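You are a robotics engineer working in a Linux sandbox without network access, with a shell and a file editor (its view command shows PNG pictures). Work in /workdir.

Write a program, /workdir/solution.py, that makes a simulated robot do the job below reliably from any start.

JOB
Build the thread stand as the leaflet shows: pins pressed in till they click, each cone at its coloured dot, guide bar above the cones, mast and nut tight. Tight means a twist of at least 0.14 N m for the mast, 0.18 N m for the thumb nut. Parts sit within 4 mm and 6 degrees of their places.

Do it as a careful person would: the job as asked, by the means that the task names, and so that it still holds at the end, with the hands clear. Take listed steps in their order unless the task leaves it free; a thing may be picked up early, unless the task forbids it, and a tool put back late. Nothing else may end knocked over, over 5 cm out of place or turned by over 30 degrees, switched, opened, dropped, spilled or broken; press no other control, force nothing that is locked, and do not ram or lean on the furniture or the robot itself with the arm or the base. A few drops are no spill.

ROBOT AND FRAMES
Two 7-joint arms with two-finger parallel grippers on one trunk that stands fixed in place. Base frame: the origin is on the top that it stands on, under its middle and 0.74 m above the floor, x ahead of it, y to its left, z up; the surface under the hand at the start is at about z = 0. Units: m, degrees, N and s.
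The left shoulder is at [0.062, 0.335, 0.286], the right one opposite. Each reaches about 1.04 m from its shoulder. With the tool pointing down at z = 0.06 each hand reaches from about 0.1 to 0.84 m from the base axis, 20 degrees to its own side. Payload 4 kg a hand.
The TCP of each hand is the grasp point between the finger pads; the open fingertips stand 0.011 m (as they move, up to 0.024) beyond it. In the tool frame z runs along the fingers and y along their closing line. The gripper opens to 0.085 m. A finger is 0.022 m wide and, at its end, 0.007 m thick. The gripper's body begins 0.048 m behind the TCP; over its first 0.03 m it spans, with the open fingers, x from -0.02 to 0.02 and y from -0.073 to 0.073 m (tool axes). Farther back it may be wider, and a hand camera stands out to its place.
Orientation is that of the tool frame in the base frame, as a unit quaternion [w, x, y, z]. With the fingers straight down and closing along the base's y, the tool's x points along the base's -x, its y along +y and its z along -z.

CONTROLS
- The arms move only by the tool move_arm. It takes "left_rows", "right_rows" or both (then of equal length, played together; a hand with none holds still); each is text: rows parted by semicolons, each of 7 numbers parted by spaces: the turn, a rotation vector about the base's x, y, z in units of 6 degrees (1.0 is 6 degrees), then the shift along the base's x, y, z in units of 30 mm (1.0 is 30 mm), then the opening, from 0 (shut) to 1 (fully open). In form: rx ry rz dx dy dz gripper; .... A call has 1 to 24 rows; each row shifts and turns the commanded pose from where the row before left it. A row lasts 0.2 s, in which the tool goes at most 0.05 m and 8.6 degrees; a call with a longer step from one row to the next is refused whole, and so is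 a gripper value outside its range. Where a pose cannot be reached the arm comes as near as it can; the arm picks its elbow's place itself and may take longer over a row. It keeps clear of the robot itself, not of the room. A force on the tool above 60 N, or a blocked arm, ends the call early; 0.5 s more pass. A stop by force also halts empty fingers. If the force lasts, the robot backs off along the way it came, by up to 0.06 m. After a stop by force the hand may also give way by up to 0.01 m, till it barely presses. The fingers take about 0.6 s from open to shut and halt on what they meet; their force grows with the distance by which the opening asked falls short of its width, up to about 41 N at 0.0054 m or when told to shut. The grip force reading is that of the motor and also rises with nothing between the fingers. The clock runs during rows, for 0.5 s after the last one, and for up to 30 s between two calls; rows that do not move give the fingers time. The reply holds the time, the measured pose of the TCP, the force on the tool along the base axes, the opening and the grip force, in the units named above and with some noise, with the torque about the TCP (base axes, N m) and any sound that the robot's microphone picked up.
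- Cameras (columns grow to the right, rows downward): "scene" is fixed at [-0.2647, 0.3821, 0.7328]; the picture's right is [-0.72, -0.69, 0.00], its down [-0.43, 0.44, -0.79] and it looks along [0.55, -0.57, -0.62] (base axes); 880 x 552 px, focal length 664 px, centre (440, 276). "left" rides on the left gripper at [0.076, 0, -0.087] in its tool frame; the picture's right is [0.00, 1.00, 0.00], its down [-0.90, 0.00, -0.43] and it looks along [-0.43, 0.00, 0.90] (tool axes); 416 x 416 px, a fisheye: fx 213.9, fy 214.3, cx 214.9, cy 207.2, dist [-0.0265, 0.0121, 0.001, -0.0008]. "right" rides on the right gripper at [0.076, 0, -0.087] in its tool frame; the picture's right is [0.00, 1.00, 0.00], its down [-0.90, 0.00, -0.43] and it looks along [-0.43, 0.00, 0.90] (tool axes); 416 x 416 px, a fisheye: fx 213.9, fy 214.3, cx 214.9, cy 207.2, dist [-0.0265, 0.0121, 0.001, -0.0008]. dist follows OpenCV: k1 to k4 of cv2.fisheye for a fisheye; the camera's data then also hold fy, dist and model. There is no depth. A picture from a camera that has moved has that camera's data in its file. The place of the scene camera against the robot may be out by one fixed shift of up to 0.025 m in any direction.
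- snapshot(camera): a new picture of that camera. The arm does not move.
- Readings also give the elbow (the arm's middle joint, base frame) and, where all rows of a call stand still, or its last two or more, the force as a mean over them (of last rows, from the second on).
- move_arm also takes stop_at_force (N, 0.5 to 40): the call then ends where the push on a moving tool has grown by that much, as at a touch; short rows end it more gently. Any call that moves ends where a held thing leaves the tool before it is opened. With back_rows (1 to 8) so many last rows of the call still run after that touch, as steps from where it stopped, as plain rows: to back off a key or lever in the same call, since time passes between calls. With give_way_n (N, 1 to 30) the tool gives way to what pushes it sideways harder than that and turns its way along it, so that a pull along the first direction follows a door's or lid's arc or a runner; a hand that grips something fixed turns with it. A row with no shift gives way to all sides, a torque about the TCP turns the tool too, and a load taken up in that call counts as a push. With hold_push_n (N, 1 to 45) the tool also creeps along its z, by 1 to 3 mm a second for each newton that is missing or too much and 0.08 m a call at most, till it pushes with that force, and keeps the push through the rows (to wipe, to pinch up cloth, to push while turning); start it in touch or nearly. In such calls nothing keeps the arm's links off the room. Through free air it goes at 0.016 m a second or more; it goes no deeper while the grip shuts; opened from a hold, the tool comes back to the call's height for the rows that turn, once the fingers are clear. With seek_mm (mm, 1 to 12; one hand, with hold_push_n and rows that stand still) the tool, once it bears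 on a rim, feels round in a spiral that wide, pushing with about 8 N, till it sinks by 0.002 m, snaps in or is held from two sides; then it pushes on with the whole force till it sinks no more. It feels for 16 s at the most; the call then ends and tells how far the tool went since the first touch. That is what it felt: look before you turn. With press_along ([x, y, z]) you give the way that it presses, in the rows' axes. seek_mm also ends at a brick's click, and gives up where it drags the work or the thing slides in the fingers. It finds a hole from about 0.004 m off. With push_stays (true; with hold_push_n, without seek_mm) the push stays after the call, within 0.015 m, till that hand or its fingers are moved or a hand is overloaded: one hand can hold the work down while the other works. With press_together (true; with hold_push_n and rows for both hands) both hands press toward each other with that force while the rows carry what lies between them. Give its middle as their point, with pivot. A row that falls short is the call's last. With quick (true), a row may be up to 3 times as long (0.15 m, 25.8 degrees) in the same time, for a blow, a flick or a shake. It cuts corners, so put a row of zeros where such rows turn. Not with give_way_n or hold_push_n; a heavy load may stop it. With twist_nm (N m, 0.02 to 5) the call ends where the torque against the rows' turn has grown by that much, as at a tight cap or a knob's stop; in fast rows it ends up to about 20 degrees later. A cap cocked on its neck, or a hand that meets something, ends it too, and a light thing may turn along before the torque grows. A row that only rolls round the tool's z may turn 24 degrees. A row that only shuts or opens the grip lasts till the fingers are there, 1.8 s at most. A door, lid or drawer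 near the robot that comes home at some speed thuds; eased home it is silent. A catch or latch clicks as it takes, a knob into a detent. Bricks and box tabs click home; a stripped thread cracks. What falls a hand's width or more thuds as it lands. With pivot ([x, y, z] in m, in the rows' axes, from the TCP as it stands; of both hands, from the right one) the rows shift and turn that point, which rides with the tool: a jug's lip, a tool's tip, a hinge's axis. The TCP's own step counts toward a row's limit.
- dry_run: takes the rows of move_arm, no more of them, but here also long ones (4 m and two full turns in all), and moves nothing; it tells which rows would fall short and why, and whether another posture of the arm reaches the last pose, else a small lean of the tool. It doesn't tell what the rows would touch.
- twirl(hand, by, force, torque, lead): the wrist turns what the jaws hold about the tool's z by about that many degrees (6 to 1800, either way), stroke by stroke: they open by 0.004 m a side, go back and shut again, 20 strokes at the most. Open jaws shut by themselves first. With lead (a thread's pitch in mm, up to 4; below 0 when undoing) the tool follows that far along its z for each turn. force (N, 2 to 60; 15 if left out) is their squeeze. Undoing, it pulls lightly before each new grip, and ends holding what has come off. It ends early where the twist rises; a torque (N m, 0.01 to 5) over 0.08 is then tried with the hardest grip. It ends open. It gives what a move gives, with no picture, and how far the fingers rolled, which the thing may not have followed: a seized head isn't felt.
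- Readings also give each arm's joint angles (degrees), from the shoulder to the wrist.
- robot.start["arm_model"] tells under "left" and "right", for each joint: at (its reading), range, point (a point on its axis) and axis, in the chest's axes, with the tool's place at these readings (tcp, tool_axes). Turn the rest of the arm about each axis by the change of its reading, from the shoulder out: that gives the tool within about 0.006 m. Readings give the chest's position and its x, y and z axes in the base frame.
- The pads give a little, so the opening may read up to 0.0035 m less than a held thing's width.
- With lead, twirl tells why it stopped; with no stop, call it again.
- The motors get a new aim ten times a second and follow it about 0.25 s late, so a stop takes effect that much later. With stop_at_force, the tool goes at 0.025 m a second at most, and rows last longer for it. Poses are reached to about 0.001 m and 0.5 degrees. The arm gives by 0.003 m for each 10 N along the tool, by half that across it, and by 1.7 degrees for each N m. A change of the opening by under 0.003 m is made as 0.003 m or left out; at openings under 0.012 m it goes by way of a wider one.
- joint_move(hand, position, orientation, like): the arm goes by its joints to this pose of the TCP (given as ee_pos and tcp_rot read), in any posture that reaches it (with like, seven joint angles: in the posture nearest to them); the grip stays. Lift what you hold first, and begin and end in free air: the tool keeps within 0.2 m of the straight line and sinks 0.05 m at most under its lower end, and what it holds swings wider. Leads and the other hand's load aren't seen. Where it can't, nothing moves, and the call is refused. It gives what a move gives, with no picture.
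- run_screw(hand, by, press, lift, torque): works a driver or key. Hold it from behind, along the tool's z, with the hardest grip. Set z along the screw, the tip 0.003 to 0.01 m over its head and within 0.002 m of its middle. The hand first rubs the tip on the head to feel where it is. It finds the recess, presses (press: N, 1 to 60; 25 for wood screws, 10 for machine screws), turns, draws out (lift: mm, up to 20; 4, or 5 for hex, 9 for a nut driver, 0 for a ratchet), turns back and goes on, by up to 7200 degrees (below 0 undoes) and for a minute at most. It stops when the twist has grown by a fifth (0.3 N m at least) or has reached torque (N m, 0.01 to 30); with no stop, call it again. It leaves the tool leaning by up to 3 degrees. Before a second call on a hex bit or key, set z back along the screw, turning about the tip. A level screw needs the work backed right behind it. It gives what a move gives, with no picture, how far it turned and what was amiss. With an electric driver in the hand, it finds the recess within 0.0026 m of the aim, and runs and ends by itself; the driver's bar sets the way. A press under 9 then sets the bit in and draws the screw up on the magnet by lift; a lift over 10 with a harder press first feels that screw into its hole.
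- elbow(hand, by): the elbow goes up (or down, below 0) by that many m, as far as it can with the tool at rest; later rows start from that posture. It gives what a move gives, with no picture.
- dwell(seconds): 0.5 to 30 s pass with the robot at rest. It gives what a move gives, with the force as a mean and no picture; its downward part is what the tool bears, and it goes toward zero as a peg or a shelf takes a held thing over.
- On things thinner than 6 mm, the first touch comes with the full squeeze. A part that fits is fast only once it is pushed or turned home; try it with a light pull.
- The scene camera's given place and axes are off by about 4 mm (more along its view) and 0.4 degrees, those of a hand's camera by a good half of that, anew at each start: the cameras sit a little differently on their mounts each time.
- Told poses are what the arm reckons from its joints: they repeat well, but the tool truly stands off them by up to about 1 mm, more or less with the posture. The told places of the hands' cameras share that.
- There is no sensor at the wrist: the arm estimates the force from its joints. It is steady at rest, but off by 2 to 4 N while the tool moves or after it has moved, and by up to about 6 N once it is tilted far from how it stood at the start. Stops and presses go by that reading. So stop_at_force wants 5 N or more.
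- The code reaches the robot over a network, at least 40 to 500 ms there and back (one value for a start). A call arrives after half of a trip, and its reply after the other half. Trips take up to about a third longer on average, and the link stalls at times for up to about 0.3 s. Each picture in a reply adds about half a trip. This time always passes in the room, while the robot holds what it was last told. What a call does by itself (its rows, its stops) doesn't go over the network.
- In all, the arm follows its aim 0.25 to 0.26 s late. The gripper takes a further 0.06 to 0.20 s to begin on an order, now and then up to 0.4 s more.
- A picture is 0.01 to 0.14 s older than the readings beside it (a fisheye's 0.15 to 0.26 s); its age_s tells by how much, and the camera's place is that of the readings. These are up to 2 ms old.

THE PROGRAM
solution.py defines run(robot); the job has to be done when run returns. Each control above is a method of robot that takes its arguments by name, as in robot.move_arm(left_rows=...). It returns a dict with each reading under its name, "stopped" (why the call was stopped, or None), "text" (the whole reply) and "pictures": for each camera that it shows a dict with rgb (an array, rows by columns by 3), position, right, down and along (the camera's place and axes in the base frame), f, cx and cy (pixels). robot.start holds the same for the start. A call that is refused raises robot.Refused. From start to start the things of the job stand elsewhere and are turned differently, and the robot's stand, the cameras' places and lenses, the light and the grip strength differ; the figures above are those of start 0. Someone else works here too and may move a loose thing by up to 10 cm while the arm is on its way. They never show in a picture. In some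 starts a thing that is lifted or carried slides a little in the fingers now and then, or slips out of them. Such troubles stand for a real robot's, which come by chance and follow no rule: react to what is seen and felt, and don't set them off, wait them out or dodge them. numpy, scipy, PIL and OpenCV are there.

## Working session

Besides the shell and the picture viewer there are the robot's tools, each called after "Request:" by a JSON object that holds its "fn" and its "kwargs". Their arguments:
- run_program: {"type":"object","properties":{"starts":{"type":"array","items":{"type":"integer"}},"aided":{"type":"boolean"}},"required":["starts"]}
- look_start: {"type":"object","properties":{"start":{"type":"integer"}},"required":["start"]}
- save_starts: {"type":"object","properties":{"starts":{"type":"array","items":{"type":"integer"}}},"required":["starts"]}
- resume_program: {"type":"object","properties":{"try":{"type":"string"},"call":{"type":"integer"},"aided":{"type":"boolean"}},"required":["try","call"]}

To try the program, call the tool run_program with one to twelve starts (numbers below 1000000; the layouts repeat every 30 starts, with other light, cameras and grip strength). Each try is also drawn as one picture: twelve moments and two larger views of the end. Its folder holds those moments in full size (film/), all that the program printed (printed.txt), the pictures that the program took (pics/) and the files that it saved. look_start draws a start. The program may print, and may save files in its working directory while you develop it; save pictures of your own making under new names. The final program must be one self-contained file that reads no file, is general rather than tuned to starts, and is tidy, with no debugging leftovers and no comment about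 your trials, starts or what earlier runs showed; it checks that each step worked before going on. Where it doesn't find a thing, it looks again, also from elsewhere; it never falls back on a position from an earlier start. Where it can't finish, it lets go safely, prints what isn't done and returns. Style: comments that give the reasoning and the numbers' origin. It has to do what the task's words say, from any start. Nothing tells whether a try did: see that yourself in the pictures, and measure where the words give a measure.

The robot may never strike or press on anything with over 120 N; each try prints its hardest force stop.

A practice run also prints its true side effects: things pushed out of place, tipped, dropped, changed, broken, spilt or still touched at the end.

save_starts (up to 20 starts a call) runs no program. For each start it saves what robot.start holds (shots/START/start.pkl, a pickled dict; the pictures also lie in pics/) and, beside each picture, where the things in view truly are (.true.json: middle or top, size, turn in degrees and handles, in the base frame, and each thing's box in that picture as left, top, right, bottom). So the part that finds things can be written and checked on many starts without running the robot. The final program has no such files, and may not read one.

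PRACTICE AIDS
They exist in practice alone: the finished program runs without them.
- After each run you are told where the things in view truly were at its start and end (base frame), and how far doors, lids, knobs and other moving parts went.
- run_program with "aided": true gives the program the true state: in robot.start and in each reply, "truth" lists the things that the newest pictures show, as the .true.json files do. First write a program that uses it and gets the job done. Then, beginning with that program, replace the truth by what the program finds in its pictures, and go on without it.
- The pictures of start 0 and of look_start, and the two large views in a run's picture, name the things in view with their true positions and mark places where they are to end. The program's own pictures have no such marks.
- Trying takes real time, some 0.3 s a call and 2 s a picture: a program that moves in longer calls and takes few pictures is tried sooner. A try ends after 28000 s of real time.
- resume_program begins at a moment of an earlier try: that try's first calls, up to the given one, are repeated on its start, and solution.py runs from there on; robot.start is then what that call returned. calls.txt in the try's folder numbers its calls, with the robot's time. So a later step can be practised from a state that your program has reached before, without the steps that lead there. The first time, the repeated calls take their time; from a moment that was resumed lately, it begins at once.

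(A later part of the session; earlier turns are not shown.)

```bash
cd /workdir && cat src/d2_find.py src/e_arm.py
```

```text
# ---------------------------------------------------------------- finding the parts

MAP_STEP = 0.002
MAP = table_grid((-0.08, -0.8), (0.66, 0.54), MAP_STEP)      # all of the table that the hands reach


class TableMap:
    """The colours of several views, laid onto levels above the table.

    A thing is sharp on the level of its own height, and a smear on the others.
    """

    def __init__(self, views):
        self.views, self.height, self.level = views, None, []

    def blend(self, image_of, height, treat=lambda layer: layer):
        """The mean of the views' images on that level, each treated there; the near views count most."""
        if height != self.height:
            points = MAP + height * UP
            self.height, self.level = height, []
            for view in self.views:
                weight = view.shows(points) / norm(points - view.place) ** 6 / (10 if view.camera.poor else 1)
                self.level.append((view, np.float32(view.project(points)), np.float32(weight)))
        total = sum(treat(sample(image_of(view), pixels)) * weight for view, pixels, weight in self.level)
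        return total / (sum(weight for *_, weight in self.level) + 1)

    def mean(self, names, height):
        return self.blend(lambda view: sum(view.colours[name] for name in names), height)

    def steel_tops(self, radius, height, holder):
        """Up to 1 where all near views have a grey disc at that height, above a wooden holder.

        Upright steel mirrors the table, so only its level top shows. It has to stand out on all
        sides, which edges and lines do not.
        """
        around = shape(lambda x, y: abs(np.hypot(x, y) - 1.6 * radius - 0.0032) < 0.0013, 1.6 * radius + 0.005)

        def contrast(tint):
            disc = ring_share(tint, 0, 0.6 * radius)
            return np.clip((disc - cv2.dilate(disc, around)) / 0.06, 0, 1)

        def greyness(tint):
            return np.log(np.clip(ring_share(tint, 0, 0.6 * radius) / 0.1, 0.1, 1))
        return (self.blend(lambda view: view.tint, height, contrast)
                * np.exp(self.blend(lambda view: view.tint, height, greyness))
                * ring_share(self.mean(('wood', 'yellow'), holder), radius + 0.004, radius + 0.014))


def shape(inside, size):
    offsets = np.arange(-round(size / MAP_STEP), round(size / MAP_STEP) + 1) * MAP_STEP
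    return inside(offsets[:, None], offsets[None, :]).astype(np.uint8)


def share(image, inside, size):
    """The image's mean over the shape inside(x, y) around each place."""
    kernel = shape(inside, size).astype(np.float32)
    return cv2.filter2D(image, -1, kernel / kernel.sum(), borderType=cv2.BORDER_REPLICATE)


def ring_share(image, inner, outer):
    return share(image, lambda x, y: (np.hypot(x, y) >= inner) & (np.hypot(x, y) <= outer), outer)


def turned_share(yaw):
    """The function share for shapes that are given in axes turned by yaw."""
    cos, sin = np.cos(np.radians(yaw)), np.sin(np.radians(yaw))
    return lambda image, inside, size: share(image, lambda x, y: inside(x * cos + y * sin, y * cos - x * sin), size)


def best_turned(rate, yaws):
    """The score, place and yaw where the map rate(turned_share(yaw)) is highest."""
    best = (-np.inf, None, None)
    for yaw in yaws:
        scores = rate(turned_share(yaw))
        if scores.max() > best[0]:
            best = (scores.max(), MAP.reshape(-1, 3)[scores.argmax()].copy(), yaw)
    return best


def find_oblong(image, half, rim):
    """Score, middle and yaw of an oblong of that colour, with a rim that is not."""
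    def within(grow):
        return lambda u, v: (abs(u) <= half[0] + grow) & (abs(v) <= half[1] + grow)

    def beside(u, v):
        return within(rim)(u, v) & (abs(v) > half[1] + 0.004)

    def beyond(u, v):
        return (abs(v) <= half[1]) & (abs(u) > half[0] + 0.002) & (abs(u) <= half[0] + rim)

    def rate(share_of):
        size = np.hypot(half[0] + rim, half[1] + rim)
        return share_of(image, within(-0.002), size) * (
            1 - share_of(image, beside, size)) * (1 - 0.5 * share_of(image, beyond, size))
    rough = best_turned(rate, np.arange(0, 180, 4.0))[2]
    return best_turned(rate, rough + np.arange(-2.5, 2.6, 0.5))


def find_base(views):
    """The base, with its dots on the side that DOT_SIDE names; None if it is not in the views."""
    score, middle, yaw = find_oblong(TableMap(views).mean(('purple', 'blue'), BASE_TOP), BASE_HALF, 0.016)
    dbg('base', score, middle, yaw)  # dev
    if score < 0.45:
        return None

    def dot_score(base):
        dots = [base.at(along, DOT_SIDE, BASE_TOP) for along in SOCKETS]
        return sum(fit_level([view], lambda _: dot_edges(view, dot), dot, 0.005)[2] for view in views for dot in dots)
    return max((Base(middle, wrap(yaw + half_turn)) for half_turn in (0, 180)), key=dot_score)


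def read_dots(views, base):
    """The colour of each socket's dot: the order of the four colours that fits the close views best."""
    tints = []
    for along in SOCKETS:
        centre = base.at(along, DOT_SIDE, BASE_TOP)
        points = circle_edges(0.002, centre)[:, :, 0].reshape(-1, 3)
        logs = np.median([np.log((sample(view.rgb, view.project(points)).mean(0) + 1) / view.camera.wood)
                          for view in views if view.shows(points).all()], 0)
        tints.append(logs[::2] - logs[1])
    return min(itertools.permutations(CONE_COLOURS), key=lambda order: sum(
        norm(tint - COLOURS[name][1:]) ** 2 for tint, name in zip(tints, order)))


def find_leaflet(table):
    """Middle and yaw of the leaflet's lower edge: paper beyond it, wood before it and at its ends.

    The purple view from above, in its lower right corner, tells it from mats and other tables.
    """
    paper = 1 - table.mean(('wood', 'yellow'), 0.0)
    white, purple = table.mean(('white', 'grey'), 0.0), table.mean(('purple', 'blue'), 0.0)

    def rate(share_of):
        def band(image, near, far, right, left):
            return share_of(image, lambda u, v: (u > near) & (u < far) & (v > right) & (v < left), 0.25)
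        half = LEAFLET_HALF
        ends = band(paper, 0, 0.016, half + 0.004, half + 0.03) + band(paper, 0, 0.016, -half - 0.03, -half - 0.004)
        return (band(paper, 0.002, 0.02, -half, half) * (1 - band(paper, -0.016, -0.002, -half, half)) * (1 - ends / 4)
                * np.minimum(1, 2 * band(white, 0.002, 0.04, 0, half))
                * np.minimum(1, 4 * band(purple, 0.01, 0.06, -0.19, -0.03)))
    score, middle, yaw = best_turned(rate, np.arange(-20, 21, 2.0))
    dbg('leaflet', score, middle, yaw)  # dev
    return (middle, yaw) if score > 0.3 else None


def peaks(scores, count, least, apart=0.025):
    """Up to count places with a score of at least least, no nearer to each other than apart."""
    scores, found = scores.copy(), []
    while len(found) < count and scores.max() >= least:
        found.append(MAP.reshape(-1, 3)[scores.argmax()].copy())
        dbg('   peak', float(scores.max()), found[-1][:2])  # dev
        scores[norm(MAP - found[-1]) < apart] = 0
    dbg('   next', float(scores.max()), MAP.reshape(-1, 3)[scores.argmax()][:2])  # dev
    return found


def score_at(scores, place):
    return scores[norm(MAP - place) < 0.004].max(initial=0)


def clear_of(solids, margin=0.008):
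    """Where on the map none of the solids is near the table."""
    clear = np.ones(MAP.shape[:2], np.float32)
    for solid in solids:
        clear[solid.distance(MAP + 0.006 * UP) < margin] = 0
    return clear


def find_mast(table, trust):
    """Many things make a grey disc in one view: the best spots are tried against the mast's outline."""
    tops = table.steel_tops(MAST.width / 2, MAST_FOOT + MAST.rims[0][1], MAST_FOOT) * trust
    best = (0.15, [])
    for place in peaks(tops, 12, 0.2):
        mast = Part(MAST, place + MAST_FOOT * UP)
        top = mast.at(UP * MAST.rims[0][1])
        views = sorted((view for view in table.views if view.shows(top[None])[0]),
                       key=lambda view: norm(view.place - top) * (1.5 if view.camera.poor else 1))[:4]
        if len(views) > 1:
            shift, _, outline = fit_level(views, lambda view: part_edges(view, mast), top, 0.008, 0, mast.solids())
            ring = circle_edges(0.008, top + shift)[:, :, 0]
            grey = np.mean([np.clip(sample(view.tint, view.project(ring)).mean() / 0.1, 0, 1) for view in views])
            score = outline * grey * score_at(tops, place)
            dbg('   mast', score, outline, grey, place)  # dev
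            if score > best[0]:
                best = (score, [mast.carried(shift)])
    return best[1]


def find_pins(table, trust, count):
    """The pins that stand in their block: the best row of four holes is found, then the pins in it."""
    tops = table.steel_tops(PIN.width / 2, PIN_FOOT + PIN.height, BLOCK_TOP) * trust
    holes = (np.arange(4) - 1.5) * PIN_SPACING
    near = np.sqrt(cv2.dilate(tops * (tops > 0.15), np.ones((3, 3), np.uint8)))
    _, middle, yaw = best_turned(lambda share_of: share_of(
        near, lambda u, v: np.hypot(abs(u[..., None] - holes).min(-1), v) < 0.0015, 0.08), np.arange(0, 180, 2.0))
    row = np.min([norm(MAP - middle - hole * turn('z', yaw)[:, 0]) for hole in holes], 0) < 0.006
    dbg('pin row', middle, yaw)  # dev
    return [Part(PIN, place + PIN_FOOT * UP) for place in peaks(tops * row, count, 0.15)]


def find_standing(table, wanted, trust, blocks):
    """The loose parts that stand upright.

    wanted counts them by kind and colour; trust is a map of how likely a place is to hold a part.
    """
    parts, trust = [], trust.copy()

    def take(found):
        parts.extend(found)
        trust[:] *= clear_of([solid for part in found for solid in part.solids()])

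    def take_best(kind, scores, least, colour=''):
        dbg(kind.name, colour)  # dev
        take([Part(kind, place, colour=colour) for place in peaks(scores * trust, wanted[kind, colour], least)])

    black = table.mean(('black',), 0.01)
    if wanted[BAR, '']:
        score, middle, yaw = find_oblong(black * (trust > 0), BAR_HALF, 0.014)
        dbg('bar', score, middle, yaw)  # dev
        take([Part(BAR, middle, turn('z', yaw))] if score > 0.4 else [])
    top = table.mean(('white', 'grey'), CONE.height)
    top = ring_share(top, 0.006, 0.011) * (1 - ring_share(top, 0.017, 0.022))
    for colour in CONE_COLOURS:
        take_best(CONE, top * np.minimum(1, 3 * ring_share(table.mean((colour,), 0.025), 0, 0.019)), 0.15, colour)
    white = table.mean(('white', 'grey'), SEAT.height)
    take_best(SEAT, ring_share(white, 0.012, 0.021) * (1 - ring_share(white, 0.029, 0.036))
              * (1 - ring_share(white, 0, 0.006)), 0.2)
    take_best(CAP, ring_share(black, 0, 0.012) * (1 - ring_share(black, 0.021, 0.027)) ** 3, 0.3)
    brass = table.mean(('yellow',), 0.01)
    take_best(NUT, ring_share(brass, 0.004, 0.011) * (1 - ring_share(brass, 0.019, 0.025)) ** 3
              * ring_share(1 - table.mean(('white',), 0.0), 0.019, 0.03), 0.3)
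    if wanted[MAST, '']:
        take(find_mast(table, trust))
    if wanted[PIN, '']:
        # A pin needs more evidence off its block, and much more beyond the 10 cm that someone may move that.
        near = 1 - 0.4 * clear_of(blocks, 0.0) - 0.5 * clear_of(blocks, 0.1) if blocks else 1
        take(find_pins(table, trust * near, wanted[PIN, '']))
    return parts


def likeness(table, part):
    """A map of how much each place looks like this part, however it may lie on the table or the base."""
    radius, half = max(piece[0] for piece in part.kind.body), part.kind.height / 2
    size = np.hypot(radius, half)

    def line(paint, yaw):
        """High where a line stands out on both sides, which an edge does not."""
        def strip(low, high):
            return turned_share(yaw)(paint, lambda u, v: (abs(u) < half - 0.008) & (v > low) & (v < high), half + 0.01)
        return strip(-0.003, 0.003) - np.maximum(strip(radius + 0.002, radius + 0.008),
                                                 strip(-radius - 0.008, -radius - 0.002))

    def blob(paint):
        return ring_share(paint, 0, 0.7 * radius) * (1 - ring_share(paint, size + 0.004, size + 0.01)) ** 2
    paints = [table.blend(lambda view: view.paint(part), floor + min(radius, half + 0.003)) for floor in (0, BASE_TOP)]
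    if part.kind in STEEL:
        return reduce(np.maximum, (line(paint, yaw) for paint in paints for yaw in range(0, 180, 6)))
    return np.maximum(*map(blob, paints))
# ---------------------------------------------------------------- one arm

ROW_SHIFT, ROW_TURN = 0.03, 6.0      # the units of move_arm's rows
MOST_ROWS = 24
PARKED = np.array([0, -10, 0, 55, 0, 80, 0.0])   # whole forearm and hand above 0.7 m


class Arm:
    """Keeps one arm's readings and its commanded pose, from which move_arm's rows count."""

    def __init__(self, robot, name):
        self.robot, self.name = robot, name
        self.camera = Camera()
        self.heard = False    # whether a click has sounded since this was last cleared
        self.held = None      # the part in the fingers, in the tool's frame
        self.source = None    # where it stood, and the column in which it was picked up
        self.read(robot.start if name + '_ee_pos' in robot.start else robot.dwell(seconds=0.5))
        self.opening = min(self.width, FULL_OPENING)
        self.aim_here()
        self.ceiling = self.tcp[2]      # the top of the column that it works in

    def read(self, reply):
        w, x, y, z = reply[self.name + '_tcp_rot']
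        self.tool = Rotation.from_quat([x, y, z, w]).as_matrix()
        self.tcp = np.array(reply[self.name + '_ee_pos'], float)
        self.joints = np.array(reply[self.name + '_joint angles'], float)
        self.force = np.array(reply[self.name + '_wrist_force'], float)
        self.width = reply[self.name + '_width']
        self.stopped, self.text = reply.get('stopped') or '', reply.get('text', '')

    def aim_here(self):
        self.aim, self.aim_tool = self.tcp.copy(), self.tool.copy()

    def call(self, control, **arguments):
        self.read(getattr(self.robot, control)(**arguments))
        self.heard |= bool(re.search(r'heard:.*(snap|click)', self.text))
        if self.stopped:
            self.aim_here()
        slipped, load = 'left the tool' in self.stopped, self.held and self.load
        if slipped:
            # The closing fingers may catch the part again by its top: their width then tells.
            self.read(self.robot.dwell(seconds=1.5))
        if self.held and self.width < 0.003:
            self.held = None
            raise Trouble('the part slipped out of the fingers', load)
        if self.held and slipped:
            raise Trouble('the part slipped in the fingers')

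    def row(self, shift=(0, 0, 0), rotation=(0, 0, 0)):
        numbers = [*np.divide(rotation, ROW_TURN), *np.divide(shift, ROW_SHIFT),
                   self.opening / FULL_OPENING]
        return ' '.join(f'{number:.5f}' for number in numbers)

    def rows_to(self, tcp, tool, step):
        rotation = Rotation.from_matrix(tool @ self.aim_tool.T).as_rotvec(degrees=True)
        count = int(max(1, np.ceil(norm(tcp - self.aim) / step), np.ceil(norm(rotation) / 8)))
        return [self.row((tcp - self.aim) / count, rotation / count)] * count

    def play(self, rows, **options):
        self.call('move_arm', **{self.name + '_rows': ';'.join(rows)}, **options)

    def glide(self, tcp, tool=None, step=0.04, **options):
        """Moves in a straight line. False where a touch ended the move early."""
        tcp = np.array(tcp, float)
        tool = self.aim_tool if tool is None else tool
        rows = self.rows_to(tcp, tool, step)
        for first in range(0, len(rows), MOST_ROWS):
            self.play(rows[first:first + MOST_ROWS], **options)
            if self.stopped:
                return False
        self.aim, self.aim_tool = tcp, tool
        return True

    def go(self, tcp, tool=None, step=0.04):
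        """A straight move through free air that has to arrive."""
        force = self.force
        for _ in range(3):
            if not self.glide(tcp, tool, step):
                raise Trouble(f'the {self.name} arm was stopped: {self.stopped}')
            if norm(self.tcp - tcp) < 0.003:
                return
            if norm(self.force) > max(norm(force), 10):
                break
            # After a press the commanded pose lies deeper than the hand: start again from here.
            tool = self.aim_tool
            self.aim_here()
        raise Trouble(f'the {self.name} arm does not reach {np.round(tcp, 3)}')

    def feel_down(self, depth, step=0.0025):
        """Goes down by depth, or till it touches something. True where it touched.

        The force reading wanders by up to 4 N, so 6 N count as a touch; as it can also jump, a touch
        has to come twice. A stop is 0.25 s late: at 2.5 mm a row that adds 3 mm of give, or 10 N.
        """
        floor = self.aim[2] - depth
        return not any(self.glide([*self.aim[:2], floor], step=step, stop_at_force=6) for _ in range(2))

    def reach_down(self, depth):
        """Takes the open fingers down round a part. They may find its support up to 3 mm higher than thought."""
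        floor = self.aim[2] - depth
        if self.feel_down(depth, step=0.004):
            if self.tcp[2] > floor + 0.003:
                raise Trouble('the fingers met something on their way down')
            self.go(self.aim + 0.001 * UP)

    def press(self, travel):
        """Pushes down in steps of 2 mm, or 7 N, till it clicks, has gone that far or pushes with 45 N."""
        floor = self.tcp[2] - travel
        for _ in range(16):
            if self.heard or self.tcp[2] < floor or norm(self.force) > 45:
                break
            self.glide(self.aim - 0.002 * UP)
            dbg('press', self.tcp[2], self.force, self.heard)  # dev

    def withdraw(self, step=0.04):
        """Goes back up the column that it is in."""
        if self.aim[2] < self.ceiling - 0.001:
            self.go([*self.aim[:2], self.ceiling], step=step)

    @property
    def parked(self):
        return np.abs(self.joints - PARKED)[:6].max() < 5

    @property
    def load(self):
        return self.held.carried(self.tcp, self.tool)

    def can_go(self, tcp, tool=None):
        rows = self.rows_to(np.array(tcp), self.aim_tool if tool is None else tool, 0.04)
        return 'fall short' not in self.robot.dry_run(**{self.name + '_rows': ';'.join(rows)})['text']

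    def set_opening(self, opening):
        self.opening = float(np.clip(opening, 0, FULL_OPENING))
        self.play([self.row()])

    def swing(self, joints, tcp=None, tool=None, splits=2):
        """Goes by the joints to that posture; a swing that is refused is made in two halves."""
        if tcp is None:
            tcp, tool = forward(self.name, joints)[2:]
        x, y, z, w = Rotation.from_matrix(tool).as_quat()
        try:
            self.call('joint_move', hand=self.name, position=tcp.tolist(),
                      orientation=[w, x, y, z], like=np.round(joints, 1).tolist())
        except self.robot.Refused:
            if not splits:
                raise
            self.swing((self.joints + joints) / 2, splits=splits - 1)
            self.swing(joints, tcp, tool, splits - 1)
        if self.stopped:
            raise Trouble(f'the {self.name} arm was stopped: {self.stopped}')
        self.aim, self.aim_tool = tcp.copy(), tool

    def look(self):
        """A picture at rest: it is up to 0.26 s old, so the arm first stands still for longer."""
        self.call('dwell', seconds=0.5)
        picture = self.robot.snapshot(camera=self.name)['pictures'][self.name]
        _v = View(self.camera, picture, self.tcp, self.tool, self.width); _v.k = len(_pics) - 1; return _v  # dev
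        return View(self.camera, picture, self.tcp, self.tool, self.width)
```

```bash
cd /workdir && cat src/f_plan.py
```

```text
# ---------------------------------------------------------------- planning

YAWS = np.arange(0, 360, 6.0)
SWIVELS = np.array([0, -15, 15, -30, 30, -50, 50.0])
TRAVEL_HEIGHT = 0.22      # fingertips and loads travel above the finished stand's 0.194 m
FINGER_ROOM = 0.005       # between each open finger and its part; more would meet the mast
FINGER_ROOMS = ((FINGER_ROOM, 0), (0.0025, 80))      # with their costs: less will do in a tight place
LOOK_HEIGHT = 0.06        # from this far above its pin, a held cone no longer hides the pin's top
PIN_SLIDE = 0.008         # a pin may slide this far in the fingers while it is pressed
TABLE = box([0.3, 0, -0.5], (2, 2, 0.5))


@dataclass
class Room:
    """Obstacles: those whose place is known, and those that are placed on the safe side."""
    firm: list
    vague: list


@dataclass(eq=False)
class Grip:
    """A way to pick a part up."""
    held: Part           # the part in the tool's frame
    lean: float          # of the tool
    yaws: np.ndarray     # that the tool may have
    width: float
    opening: float
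    cost: float
    play: float = 0.004      # between its width and the fingers' reading: the pads give by 3.5 mm

    @property
    def open_hand(self):
        return hand_balls(self.opening, self.width)


def in_hand(part, width, lean, tilt, point, depth):
    """A tilted part in the frame of a leaning tool.

    The part's given point lies on the pads' middle line, depth above the fingertips' lower corners.
    """
    to_tips = (depth - FINGER_HALF_WIDTH * abs(np.sin(np.radians(lean)))) / np.cos(np.radians(lean))
    frame = tool_frame(0, lean - tilt).T
    return Part(part.kind, (fingertip(width) - to_tips) * UP - frame @ point, frame, part.colour)


def upright_lean(held):
    """The tool's lean at which the part that it holds is upright."""
    return np.degrees(np.arctan2(held.frame[0, 2], -held.frame[2, 2]))


def lowest_tip(width, tool):
    """The height of the fingertips' lower corners above the TCP."""
    return fingertip(width) * tool[2, 2] - FINGER_HALF_WIDTH * abs(tool[2, 0])


def headroom(held, tool):
    """How far the hand rises from its grip till the fingertips are above the part."""
    return held.carried(0, tool).span[1] - lowest_tip(held.kind.width, tool) + 0.004


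def standing_grips(part, leans):
    """The best first. The bar may also be held off its middle, where that is hemmed in."""
    kind = part.kind
    offsets = (0, 0.026, -0.026, 0.06, -0.06, 0.09, -0.09) if kind is BAR else (0,)
    yaws = part.yaw + np.array([0, 180]) if kind is BAR else YAWS
    for (room, cost), offset, (rank, lean) in itertools.product(FINGER_ROOMS, offsets, enumerate(leans)):
        held = in_hand(part, kind.width, lean, 0, [offset, 0, kind.mid], kind.mid - kind.low)
        yield Grip(held, lean, yaws, kind.width, kind.width + 2 * room,
                   cost + rank * (16 if kind in STEEL else 6) + 800 * abs(offset))


def fallen_grips(part):
    """Across the axis, with the tool leaning along it; the camera may be on either side."""
    # Either end of a pin can be its top.
    poses = [part] + [part.posed(part.middle, 180 - part.tilt, part.yaw + 180)] * (part.kind is PIN)
    for pose, (room, cost), (rank, hold), lean, side in itertools.product(
            poses, FINGER_ROOMS, enumerate(part.kind.holds), range(-40, 61, 10), (1, -1)):
        width = 2 * next(radius for radius, _, high in part.kind.body if hold <= high)
        # The fingertips stop 2 mm above what it lies on, or 1 mm for the thin pin.
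        depth = np.clip(pose.at(hold * UP)[2] - pose.span[0] - 0.002, 0.003, 0.014)
        held = in_hand(pose, width, lean, side * pose.tilt, hold * UP, depth)
        yaws = YAWS if pose.tilt > 170 else np.array([pose.yaw + 90 - 90 * side])
        balls = hand_balls(width)
        if clearance(balls[:, :3], balls[:, 3], held.solids()) > -0.0035:      # only the pads meet the part
            yield Grip(held, lean, yaws, width, width + 2 * room, cost + 10 * rank + 0.3 * abs(lean))


def rough_grips(part):
    """From any side, for a short part that has rolled against something. The pads may turn it as they close."""
    for side, lean, aside in itertools.product(range(0, 360, 15), range(-40, 61, 20), (0, 0.006, -0.006)):
        to_tool = tool_frame(part.yaw + side, lean).T
        centred = part.carried(-to_tool @ part.middle, to_tool)
        width = 2 * np.abs(centred.carried(0, turn('x', 90)).span).max()
        between_pads = in_hand(part, width, lean, 0, [aside, 0, 0], 0.01).foot
        yield Grip(centred.carried(between_pads), lean, np.array([part.yaw + side]), width,
                   min(width + 2 * FINGER_ROOM, FULL_OPENING),
                   0.3 * abs(lean) + abs(wrap(side, 90)) + 5000 * abs(aside), play=width - 0.008)


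def relay_grips(part):
    """The grips for taking a part to an open spot, each with a lean for setting it down and a cost."""
    for grip in fallen_grips(part) if part.fallen else standing_grips(part, LEANS):
        # At the table the hand has room to lean from -45 to 65 degrees. A turn by 70 is enough
        # for a part to tip onto its foot, and takes a cap that is upside down half the way.
        upright = upright_lean(grip.held)
        turned = np.clip(upright, -45, 65)
        for lean in [grip.lean] + [turned] * int(abs(turned - grip.lean) >= 70 and part.kind not in STEEL):
            yield grip, lean, grip.cost + 3 * abs(lean - upright)
    if part.fallen and part.kind not in STEEL:
        yield from ((grip, grip.lean, grip.cost + 4 * part.tilt) for grip in rough_grips(part))


def fitting_grips(part):
    """The grips with which the part can go straight to its place."""
    if part.kind in STEEL and part.fallen:
        return [grip for grip in fallen_grips(part) if -52 < upright_lean(grip.held) < 82]
    # The steel parts are too thin to be stood up on the table first. The others are, if they lie or are perched.
    if part.kind not in STEEL and (part.fallen or part.foot[2] > 0.001):
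        return []
    return list(standing_grips(part, part.kind.leans))


def crowding(gap, least, enough):
    """A cost that is 0 for a gap that is enough, 100 for the least one, and infinite below that."""
    return np.where(gap < least, np.inf, 100 * np.clip((enough - gap) / (enough - least), 0, 1) ** 2)


def hand_cost(balls, tcps, tools, room):
    centres, radii = placed(balls, tcps, tools), balls[:, 3]
    behind_fingers = balls[:, 2] < -0.03
    return (crowding(clearance(centres, radii, room.firm), 0.0, 0.02)
            + crowding(clearance(centres, radii, room.vague), -0.01, 0.02)
            + crowding((centres[..., 2] - radii)[..., behind_fingers].min(-1), 0.004, 0.014))


def link_gap(hand, joints, balls, room):
    """How far the links stay from the room, and the hand from its own upper arm."""
    elbow, _, tcp, tool = forward(hand, joints)
    upper = (elbow - shoulder(hand))[..., None, :]
    balls = balls[balls[:, 3] > 0.015]
    offsets = placed(balls, tcp, tool) - shoulder(hand)
    along = np.clip((offsets * upper).sum(-1, keepdims=True) / UPPER_ARM ** 2, 0.2, 1)
    own = (norm(offsets - along * upper) - balls[:, 3] - 0.045).min(-1)
    return np.minimum(own, clearance(*link_balls(hand, joints), [TABLE, *room.firm, *room.vague]))


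@dataclass(eq=False)
class Column:
    """A posture in which an arm goes straight down from the top to its work, and up again."""
    hand: str
    top: np.ndarray
    tool: np.ndarray
    joints: np.ndarray
    cost: float


def columns(hand, tcps, tools, rises, balls, room, extra_cost=0.0):
    """All workable columns over these poses of the TCP; rises are the least and the wanted height."""
    least, wanted = rises[0], max(rises)
    heights = np.union1d(np.linspace(0, least, 2 + int(least / 0.025)),
                         np.linspace(least, wanted, 2 + int((wanted - least) / 0.04)))
    path = tcps[:, None] + heights[:, None] * UP
    cost = hand_cost(balls, path, tools[:, None], room)
    extra_cost = np.broadcast_to(extra_cost, len(tcps))
    workable = np.flatnonzero(cost[:, heights <= least].max(1) + extra_cost < np.inf)
    pose, swivel, flip = (grid.ravel() for grid in np.meshgrid(workable, SWIVELS, [0, 1]))
    joints = inverse(hand, path[pose], tools[pose, None], swivel[:, None], flip[:, None])
    # A jump between neighbouring heights is a joint that would have to pass its end or a singularity.
    jump = np.abs(np.diff(joints, axis=1, prepend=joints[:, :1])).max(-1) > 25
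    cost = (cost[pose] + crowding(joint_margin(joints), 3, 20) + crowding(np.abs(joints[..., 5]), 8, 25)
            + np.where(jump, np.inf, 0))
    kept = np.flatnonzero(cost[:, heights <= least].max(1) < np.inf)
    if len(kept):
        cost[kept] += crowding(link_gap(hand, joints[kept], balls, room), 0.0, 0.05)
    # A column costs as much as its worst height, and more the lower it ends.
    cost = np.maximum.accumulate(cost, 1) + np.where(heights < least, np.inf, 500 * (wanted - heights))
    top = cost.argmin(1)
    cost = cost.min(1) + extra_cost[pose] + 0.8 * abs(swivel) + 15 * flip
    return [Column(hand, path[pose[i], top[i]], tools[pose[i]], joints[i, top[i]], cost[i])
            for i in np.flatnonzero(cost < np.inf)]


def view_columns(hand, place, yaw, room, extra_cost=0.0):
    """Poses that have the camera at this place, with the tool upright and at about this yaw."""
    turned = np.arange(-90, 91, 15)
    tools = tool_frame(yaw + turned)
    return columns(hand, place - tools @ CAMERA_IN_TOOL, tools, (0, 0), hand_balls(FULL_OPENING), room,
                   extra_cost + 0.6 * abs(turned))


def pick_columns(hand, part, grip, room):
    tools = tool_frame(grip.yaws, grip.lean)
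    rises = (0.09, TRAVEL_HEIGHT - part.span[0])
    return columns(hand, part.middle - tools @ grip.held.middle, tools, rises, grip.open_hand, room)


def place_columns(hand, target, held, room):
    """The fingers open only at the bottom; on the way up they close again, to pass the mast."""
    kind = target.kind
    tools = tool_frame(target.yaw + (np.array([0, 180]) if kind is BAR else YAWS), upright_lean(held))
    tcps = target.foot - tools @ held.foot - (PIN_SLIDE if kind is PIN else 0) * UP
    opened = tcps[:, None] + np.linspace(0, headroom(held, tools[0]), 3)[:, None] * UP
    open_hand = hand_balls(kind.width + 2 * FINGER_ROOM, kind.width)
    opening_cost = 0.5 * hand_cost(open_hand, opened, tools[:, None], room).max(1)
    rises = (kind.entry + LOOK_HEIGHT - kind.home, TRAVEL_HEIGHT - kind.home)
    return columns(hand, tcps, tools, rises, hand_balls(kind.width), room, opening_cost)


def rest_columns(hand, grip, lean, spots, room):
    """Columns that set the held part on the table at one of the spots, with the tool at this lean."""
    tools = np.repeat(tool_frame(YAWS[::3], lean), len(spots), 0)
    height = -min(grip.held.carried(0, tools[0]).span[0], lowest_tip(grip.width, tools[0]))
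    tcps = (np.resize(spots, (len(tools), 3)) - tools @ grip.held.middle) * LEVEL + height * UP
    load = grip.held.balls()
    hemmed_in = crowding(clearance(placed(load, tcps, tools), load[:, 3], room.firm + room.vague), 0.01, 0.06)
    return columns(hand, tcps, tools, (0.09, TRAVEL_HEIGHT), grip.open_hand, room, hemmed_in)


def twirl_columns(hand, target, grip, stroke, room):
    """Upright columns from which the open hand can roll clockwise by stroke degrees."""
    kind, tools = target.kind, tool_frame(YAWS)
    tcps = target.foot - tools @ grip.held.foot
    around = hand_cost(hand_balls(kind.width + 0.012, kind.width), tcps, tools, room)
    swept = np.max([np.roll(around, turned) for turned in range(int(stroke / YAWS[1]) + 3)], 0)
    found = columns(hand, tcps, tools, (0.05, TRAVEL_HEIGHT - kind.home - kind.low), grip.open_hand, room, swept)
    # Tightening turns the last joint toward its end on the arm's own side: it starts well short of that.
    return [column for column in found if -135 < SIDE[hand] * column.joints[6] < max(-60, 130 - stroke)]


def swing_cost(start, end):
    """The joints move together at about 20 degrees a second: 2 for each second."""
    return 0.1 * np.abs(start - end).max(-1)


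def route(hand, start, goal, balls, room, random, detour):
    """Postures on the way to the goal that keep these balls, the hand and its load, clear."""
    def gaps(joints):
        """The least gaps, in all of these postures, to the firm things and to the vague ones."""
        centres = placed(balls, *forward(hand, joints)[2:])
        firm = np.minimum(clearance(centres, balls[:, 3], [TABLE, *room.firm]), link_gap(hand, joints, balls, room))
        return np.array([firm.min(), clearance(centres, balls[:, 3], room.vague).min()])

    def clear(first, last):
        return all(gaps(np.linspace(first, last, 3 + int(np.abs(first - last).max() / 4))) > needed)

    def way_to(via, direct, *others):
        near = sorted(others, key=lambda way: swing_cost(way[-1], via) + 5 * len(way))[:2]
        return next((way for way in [direct, *near] if clear(way[-1], via)), None)

    # 25 mm covers the error of the arm's model; an end that is tighter than that has to be accepted.
    needed = np.minimum([0.025, 0.01], gaps(np.array([start, goal])) - [0.004, 0.01])
    if not detour and clear(start, goal):
        return []
    # Clear swings spread from both ends, ever wider and partly toward the parked posture, till they meet.
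    trees = [[start]], [[goal]]
    for spread in np.linspace(6, 40, 500):
        via = random.dirichlet([1, 1, 0.4]) @ [start, goal, PARKED] + random.normal(0, spread, 7)
        via = np.clip(via, JOINT_LOW + 8, JOINT_HIGH - 8)
        if all(gaps(via[None]) > needed):
            ways = [way_to(via, *tree) for tree in trees]
            if all(ways):
                return [*ways[0][1:], via, *ways[1][:0:-1]]
            for tree, way in zip(trees, ways):
                tree += [[*way, via]] if way else []
    raise NoWay(f'the {hand} arm finds no clear way')
```

```bash
cd /workdir && cat src/g_place.py
```

```text
# ---------------------------------------------------------------- the workplace

# Where each camera looks from (x, y, and the tool's yaw), 0.4 m above the table. The far views
# have the steel parts against the wood; the near ones see both sides of the post and the pedestals.
VIEWPOINTS = {'right': ((0.2, -0.55, 105), (0.42, -0.5, 150), (0.46, -0.24, 180), (0.16, -0.14, 0)),
              'left': ((0.16, 0.14, 0), (0.46, 0.0, 180), (0.46, 0.24, 180), (0.28, 0.38, -120))}
VIEW_HEIGHT = 0.4
LEFT_WALL = box([0, 0.62, 1], (2, 0.1, 1))
FAR_WALL = box([0.79, 0, 1], (0.1, 2, 1))      # on the safe side, till the leaflet shows where it is


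class Workplace:
    """What is known about the table, and how the arms get about above it and look at it."""

    def __init__(self, robot):
        self.arms = {hand: Arm(robot, hand) for hand in ('right', 'left')}
        self.base = self.leaflet = self.wood = None
        self.steps, self.done = [], []       # done: the steps whose parts are on the base
        self.loose, self.holders = [], []
        self.doubts = []                     # places where a close look did not bear the survey out
        self.first_survey = None             # its views, and a map of where it had no part of the kit
        self.step = self.lost = None         # the step in hand, and its part where it went missing
        self.surveys = self.attempt = 0
        self.random = np.random.default_rng(0)

    # ------------------------------------------------------------ the room

    def wanted(self):
        return Counter((step.kind, step.colour) for step in self.steps if step not in self.done)

    def missing(self):
        parts = self.loose + [arm.held for arm in self.arms.values() if arm.held]
        return self.wanted() - Counter((part.kind, part.colour) for part in parts)

    def cover(self):
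        """How high something unseen may stand on the table: a cone, or a part that is not accounted for."""
        kinds = [CONE, *(kind for kind, _ in self.missing())] if self.steps else [MAST]
        return max(kind.height for kind in kinds) + 0.012

    def stand(self, but_at=None):
        """The solids of the parts that are on the base, except those at one place."""
        return [solid for step in self.done if step.along != but_at for solid in step.part(self.base).solids()]

    def room(self, hand, picking=None, placing=None):
        """What this hand has to avoid while the other is parked, apart from what it works on."""
        firm = trunk_solids() + arm_solids('left' if hand == 'right' else 'right', PARKED)
        # An arm that reaches round the post to the other side may find no way back.
        vague = [LEFT_WALL, box([-0.53, -0.6 * SIDE[hand], 0], (0.5, 0.5, 0.4))]
        if not (picking or placing):
            vague.append(box([0.3, 0, 0], (2, 2, self.cover())))
            if self.step and self.attempt:      # a part that was lost may be on its place
                firm += self.step.part(self.base).solids()
        if self.leaflet is None:
            return Room(firm, vague + [FAR_WALL])
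        sheet, beyond = furniture(self.leaflet)
        firm += [sheet, *self.holders] + [solid for part in self.loose if part is not picking
                                          for solid in part.solids()]
        firm += self.stand(placing.along) if placing else self.stand() + self.base.solids()
        return Room(firm, vague + beyond)

    def open_spots(self, room):
        """Places on the bare wood before the robot with the most room round them, rather near the base."""
        gap = clearance(MAP[..., None, :] + 0.02 * UP, np.zeros(1), room.firm + room.vague)
        # The table reaches 0.55 m or more to each side of the leaflet; a part that tips over needs 0.12 m.
        inside = (MAP[..., 0] > 0.12) & (abs(MAP - self.leaflet[0])[..., 1] < 0.43)
        bare = ring_share(self.wood, 0, 0.06) ** 4 * inside
        return peaks(gap * bare / (1 + norm(MAP - self.base.middle)), 8, 0.01, 0.08)

    # ------------------------------------------------------------ moving about

    def swing_to(self, arm, joints, tcp=None, tool=None):
        """Swings by a clear way; if the robot refuses that one, by another."""
        balls = hand_balls(arm.width)
        if arm.held:
            balls = np.concatenate([balls, arm.held.balls()])
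        for detour in (False, True):
            with suppress(arm.robot.Refused):
                for via in route(arm.name, arm.joints, joints, balls, self.room(arm.name), self.random, detour):
                    arm.swing(via)
                return arm.swing(joints, tcp, tool)
        raise NoWay(f'the {arm.name} arm refuses to swing there')

    def park(self, arm):
        if not arm.parked:
            self.swing_to(arm, np.append(PARKED[:6], np.clip(arm.joints[6], -160, 160)))

    def enter(self, column, opening=None):
        """Parks the other arm and brings this one to the column's top."""
        for hand, arm in self.arms.items():
            if hand != column.hand:
                self.park(arm)
        arm = self.arms[column.hand]
        if opening is not None and abs(opening - arm.opening) > 0.002:
            arm.set_opening(opening)
        arm.ceiling = 0.0
        self.swing_to(arm, column.joints, column.top, column.tool)
        arm.ceiling = column.top[2]
        return arm

    def entry_cost(self, column):
        """After a failure some chance is mixed in, so that the same posture is not tried for ever."""
        arm = self.arms[column.hand]
        return (column.cost + swing_cost(arm.joints, column.joints) + 15 * arm.parked + 60 * arm.camera.poor
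                + 30 * min(self.attempt, 3) * self.random.random())

    def enter_best(self, found, opening=None):
        """Enters the best of these columns; if there is no way to it, the best in quite another posture."""
        for _ in range(3):
            if not found:
                break
            best = min(found, key=self.entry_cost)
            with suppress(NoWay):
                return self.enter(best, opening)
            dbg('note noway', best.hand, best.joints.round())  # dev
            found = [column for column in found
                     if column.hand != best.hand or np.abs(column.joints - best.joints)[:6].max() > 20]
        raise NoWay('no arm has room for that')

    # ------------------------------------------------------------ looking

    def look_from(self, found):
        """A view from one of these columns; none if there is no way there."""
        try:
            return [self.enter_best(found, FULL_OPENING).look()]
        except NoWay:
            return []

    def look_around(self):
        """Views of the whole table, from other places each time."""
        offset = (0.03 if self.surveys else 0) * turn('z', 137.5 * self.surveys)[:, 0]
        self.surveys += 1
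        views = []
        for hand, arm in self.arms.items():
            arm.robot.tag = 'survey'  # dev
            own = [view for x, y, yaw in VIEWPOINTS[hand] for view in
                   self.look_from(view_columns(hand, offset + [x, y, VIEW_HEIGHT], yaw, self.room(hand)))]
            if arm.camera.wood is None:
                arm.camera.learn_wood(own)
            views += own
        return views

    def look_closely(self, part):
        """Three views from all round the part, each as low as there is room for."""
        floor, views = max(self.cover(), part.span[1] if part.foot[2] > 0.02 else 0), []
        for yaw in 360 * self.random.random() + np.array([0, 120, 240]):
            self.arms['left'].robot.tag = 'close ' + part.kind.name  # dev
            place = part.middle * LEVEL - 0.09 * turn('z', yaw)[:, 0] + floor * UP
            views += self.look_from([column for hand in HANDS for height in (0.125, 0.19, 0.28) for column in
                                     view_columns(hand, place + height * UP, yaw, self.room(hand), 600 * height)])
        return views

    def roll_views(self, arm):
        """Two stations above the base, at each of which the camera rolls round the shut fingers.

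        Nothing tall stands on the base's middle line yet, and the camera passes above the mast.
        """
        spots = [self.base.at(along) for along in np.linspace(-0.12, 0.12, 9)]
        spot = min(spots, key=lambda spot: abs(norm((spot - shoulder(arm.name))[:2]) - 0.42)
                   + 0.3 * norm(spot - self.base.middle))
        outward = spot - shoulder(arm.name)
        yaws = np.degrees(np.arctan2(outward[1], outward[0])) + np.array([50, 137, 223, 310])
        room = Room(self.room(arm.name).firm, [LEFT_WALL])
        stations = []
        for height in (0.27, 0.14):
            tcp = spot + height * UP
            ends = [columns(arm.name, tcp[None], tool_frame([yaw]), (0, 0), hand_balls(0), room) for yaw in yaws]
            poses = [min(found, key=lambda column: column.cost) for found in ends if found]
            poses.sort(key=lambda column: column.joints[6] * -np.sign(arm.joints[6]))
            arm.robot.tag = f'cal{height}'  # dev
            stations.append([])
            for column in poses:
                if not stations[0]:
                    self.enter(column, 0)
                else:
                    arm.go(tcp)
                    arm.swing(column.joints, tcp, column.tool)
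                stations[-1].append(arm.look())
        arm.withdraw()
        return stations

    # ------------------------------------------------------------ taking stock

    def get_bearings(self):
        """Finds the base, calibrates both cameras on it, reads which colour goes where, and finds the parts."""
        views = self.look_around()
        _quiet[0] = True  # dev
        base = find_base(views)
        if base is None:
            raise Trouble('the base is not in view')
        self.base, close = base, []
        for arm in reversed(self.arms.values()):
            stations = self.roll_views(arm)
            close += itertools.chain(*stations)
            own = [[view] for view in views if view.camera is arm.camera]
            self.base = calibrate(arm.camera, stations + own, self.base)
        colours = dict(zip(SOCKETS, read_dots(close, self.base)))
        dbg('dots', colours)  # dev
        # The leaflet's order. The inner places come first, while the hand still has room for them.
        self.steps = [Step(MAST), *(Step(kind, along, colours[along] if kind is CONE else '')
                                    for kind in (PIN, SEAT, CONE, CAP) for along in sorted(SOCKETS, key=abs)),
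                      Step(BAR), Step(NUT)]
        self.first_survey = None
        self.take_stock(views)
        _quiet[0] = False  # dev

    def resurvey(self):
        views = self.look_around()
        _quiet[0] = True  # dev
        found = find_base(views)
        if found:
            # The search by colour is only good to a few mm, and may take one end for the other.
            turned = wrap(found.yaw - self.base.yaw, 180)
            if norm(found.middle - self.base.middle) + 0.002 * abs(turned) > 0.006:
                self.base = Base(found.middle, self.base.yaw + turned)
        self.track_base(views, 0.006)
        self.take_stock(views)
        _quiet[0] = False  # dev

    def track_base(self, views, span=0.004, solids=()):
        """Follows the base, which shifts a little as parts go on, and which someone may move."""
        base, score = fit_base(views, self.base, span, [step.part(self.base) for step in self.done], solids)
        dbg('base fit', score, (base.middle - self.base.middle)[:2] * 1000, base.yaw - self.base.yaw)  # dev
        # In its place it scores 0.22 to 0.55, beside it about 0.2. A retry has just had a survey.
        if score < (0.15 if self.attempt else 0.2):
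            raise Trouble('the base is not where it was')
        self.base = base

    def take_stock(self, views):
        """Finds the leaflet and all parts that are still loose."""
        table = TableMap(views)
        self.leaflet = self.leaflet or find_leaflet(table)
        if self.leaflet is None:
            raise Trouble('the leaflet is not in view')
        self.wood = table.mean(('wood', 'yellow', 'purple'), 0.0)
        trust = clear_of([*trunk_solids(), under_leaflet(self.leaflet)])
        for place in self.doubts:
            trust[norm(MAP - place * LEVEL) < 0.015] *= 0.7
        known = self.loose
        found = find_standing(table, self.wanted(), trust * clear_of(self.base.solids()),
                              [solid for solid in self.holders if not solid.round])
        # A part at a new place may have fallen there: only a close look tells how it lies.
        self.loose = [part for part in found if not self.first_survey or part.kind in (BAR, PIN) or any(
            old.kind is part.kind and not old.fallen and norm(old.foot - part.foot) < 0.008 for old in known)]
        self.holders += holders([part for part in self.loose if part.foot[2] > 0
                                 and all(holder.distance(part.foot) > 0.004 for holder in self.holders)])
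        # Upright steel hardly shows from afar, and it may stay upright where it lands.
        for part in (self.lost, *known, *found):
            if part and part.kind in STEEL and self.missing()[part.kind, ''] and (part.kind is MAST or part is self.lost):
                self.inspect(part)
        for kind, colour in self.missing():
            if kind is not BAR:
                self.search(table, trust, Part(kind, np.zeros(3), colour=colour))
        if not self.first_survey:
            self.first_survey = views, clear_of([solid for part in self.loose for solid in part.solids()], 0.03)
        dbg('loose', [(p.kind.name, p.colour, p.middle[:2].round(4).tolist(), round(p.tilt)) for p in self.loose])  # dev

    def leads(self, table, part):
        """A map of how well each place is worth a close look for this part."""
        scores, on_wood = likeness(table, part), ring_share(self.wood, 0.04, 0.07)
        if not self.first_survey:
            return scores * on_wood
        # What looked like it from the start is something else; and it has probably not gone far.
        views, bare = self.first_survey
        before = cv2.dilate(likeness(TableMap(views), part), shape(lambda x, y: np.hypot(x, y) <= 0.016, 0.016))
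        near = np.exp(-(norm(MAP - self.lost.middle * LEVEL) / 0.25) ** 2) if self.lost else 1
        return (scores - before * bare) * (0.4 + 0.6 * on_wood) * (0.5 + 0.5 * near)

    def search(self, table, trust, part):
        """Inspects the likeliest places, one after the other, till no such part is missing."""
        key = part.kind, part.colour
        scores = self.leads(table, part) * trust
        for _ in range(self.missing()[key] + 2):
            scores *= clear_of([solid for other in self.loose for solid in other.solids()], 0.002)
            for place in peaks(scores, min(1, self.missing()[key]), 0.06):
                scores[norm(MAP - place) < 0.015 + part.kind.height / 4] = 0
                self.inspect(part.resting(place, 0, 0))

    def inspect(self, part):
        """Looks closely at where a part may be. If it is there, it joins the loose ones as it lies."""
        views = self.look_closely(part.resting(part.middle, 0, 0))
        if len(views) < 2:
            return
        others = self.loose + [step.part(self.base) for step in self.steps if step in self.done or step is self.step]
        paints = {view: paint_beside(view, part, others, self.leaflet) for view in views}
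        score, seen = fit_pose(paints, part)
        if norm((seen.middle - part.middle)[:2]) > 0.012:      # the search may have caught only one end of it
            score, seen = fit_pose(paints, seen)
        dbg('note inspect', part.kind.name, score, seen.middle, round(seen.tilt), round(seen.yaw))  # dev
        # The true pose scores 0.35 to 0.75, a place without the part about 0.15.
        if score > 0.27 and all(norm(seen.middle - other.middle) > 0.012 for other in others):
            self.loose.append(seen)
```

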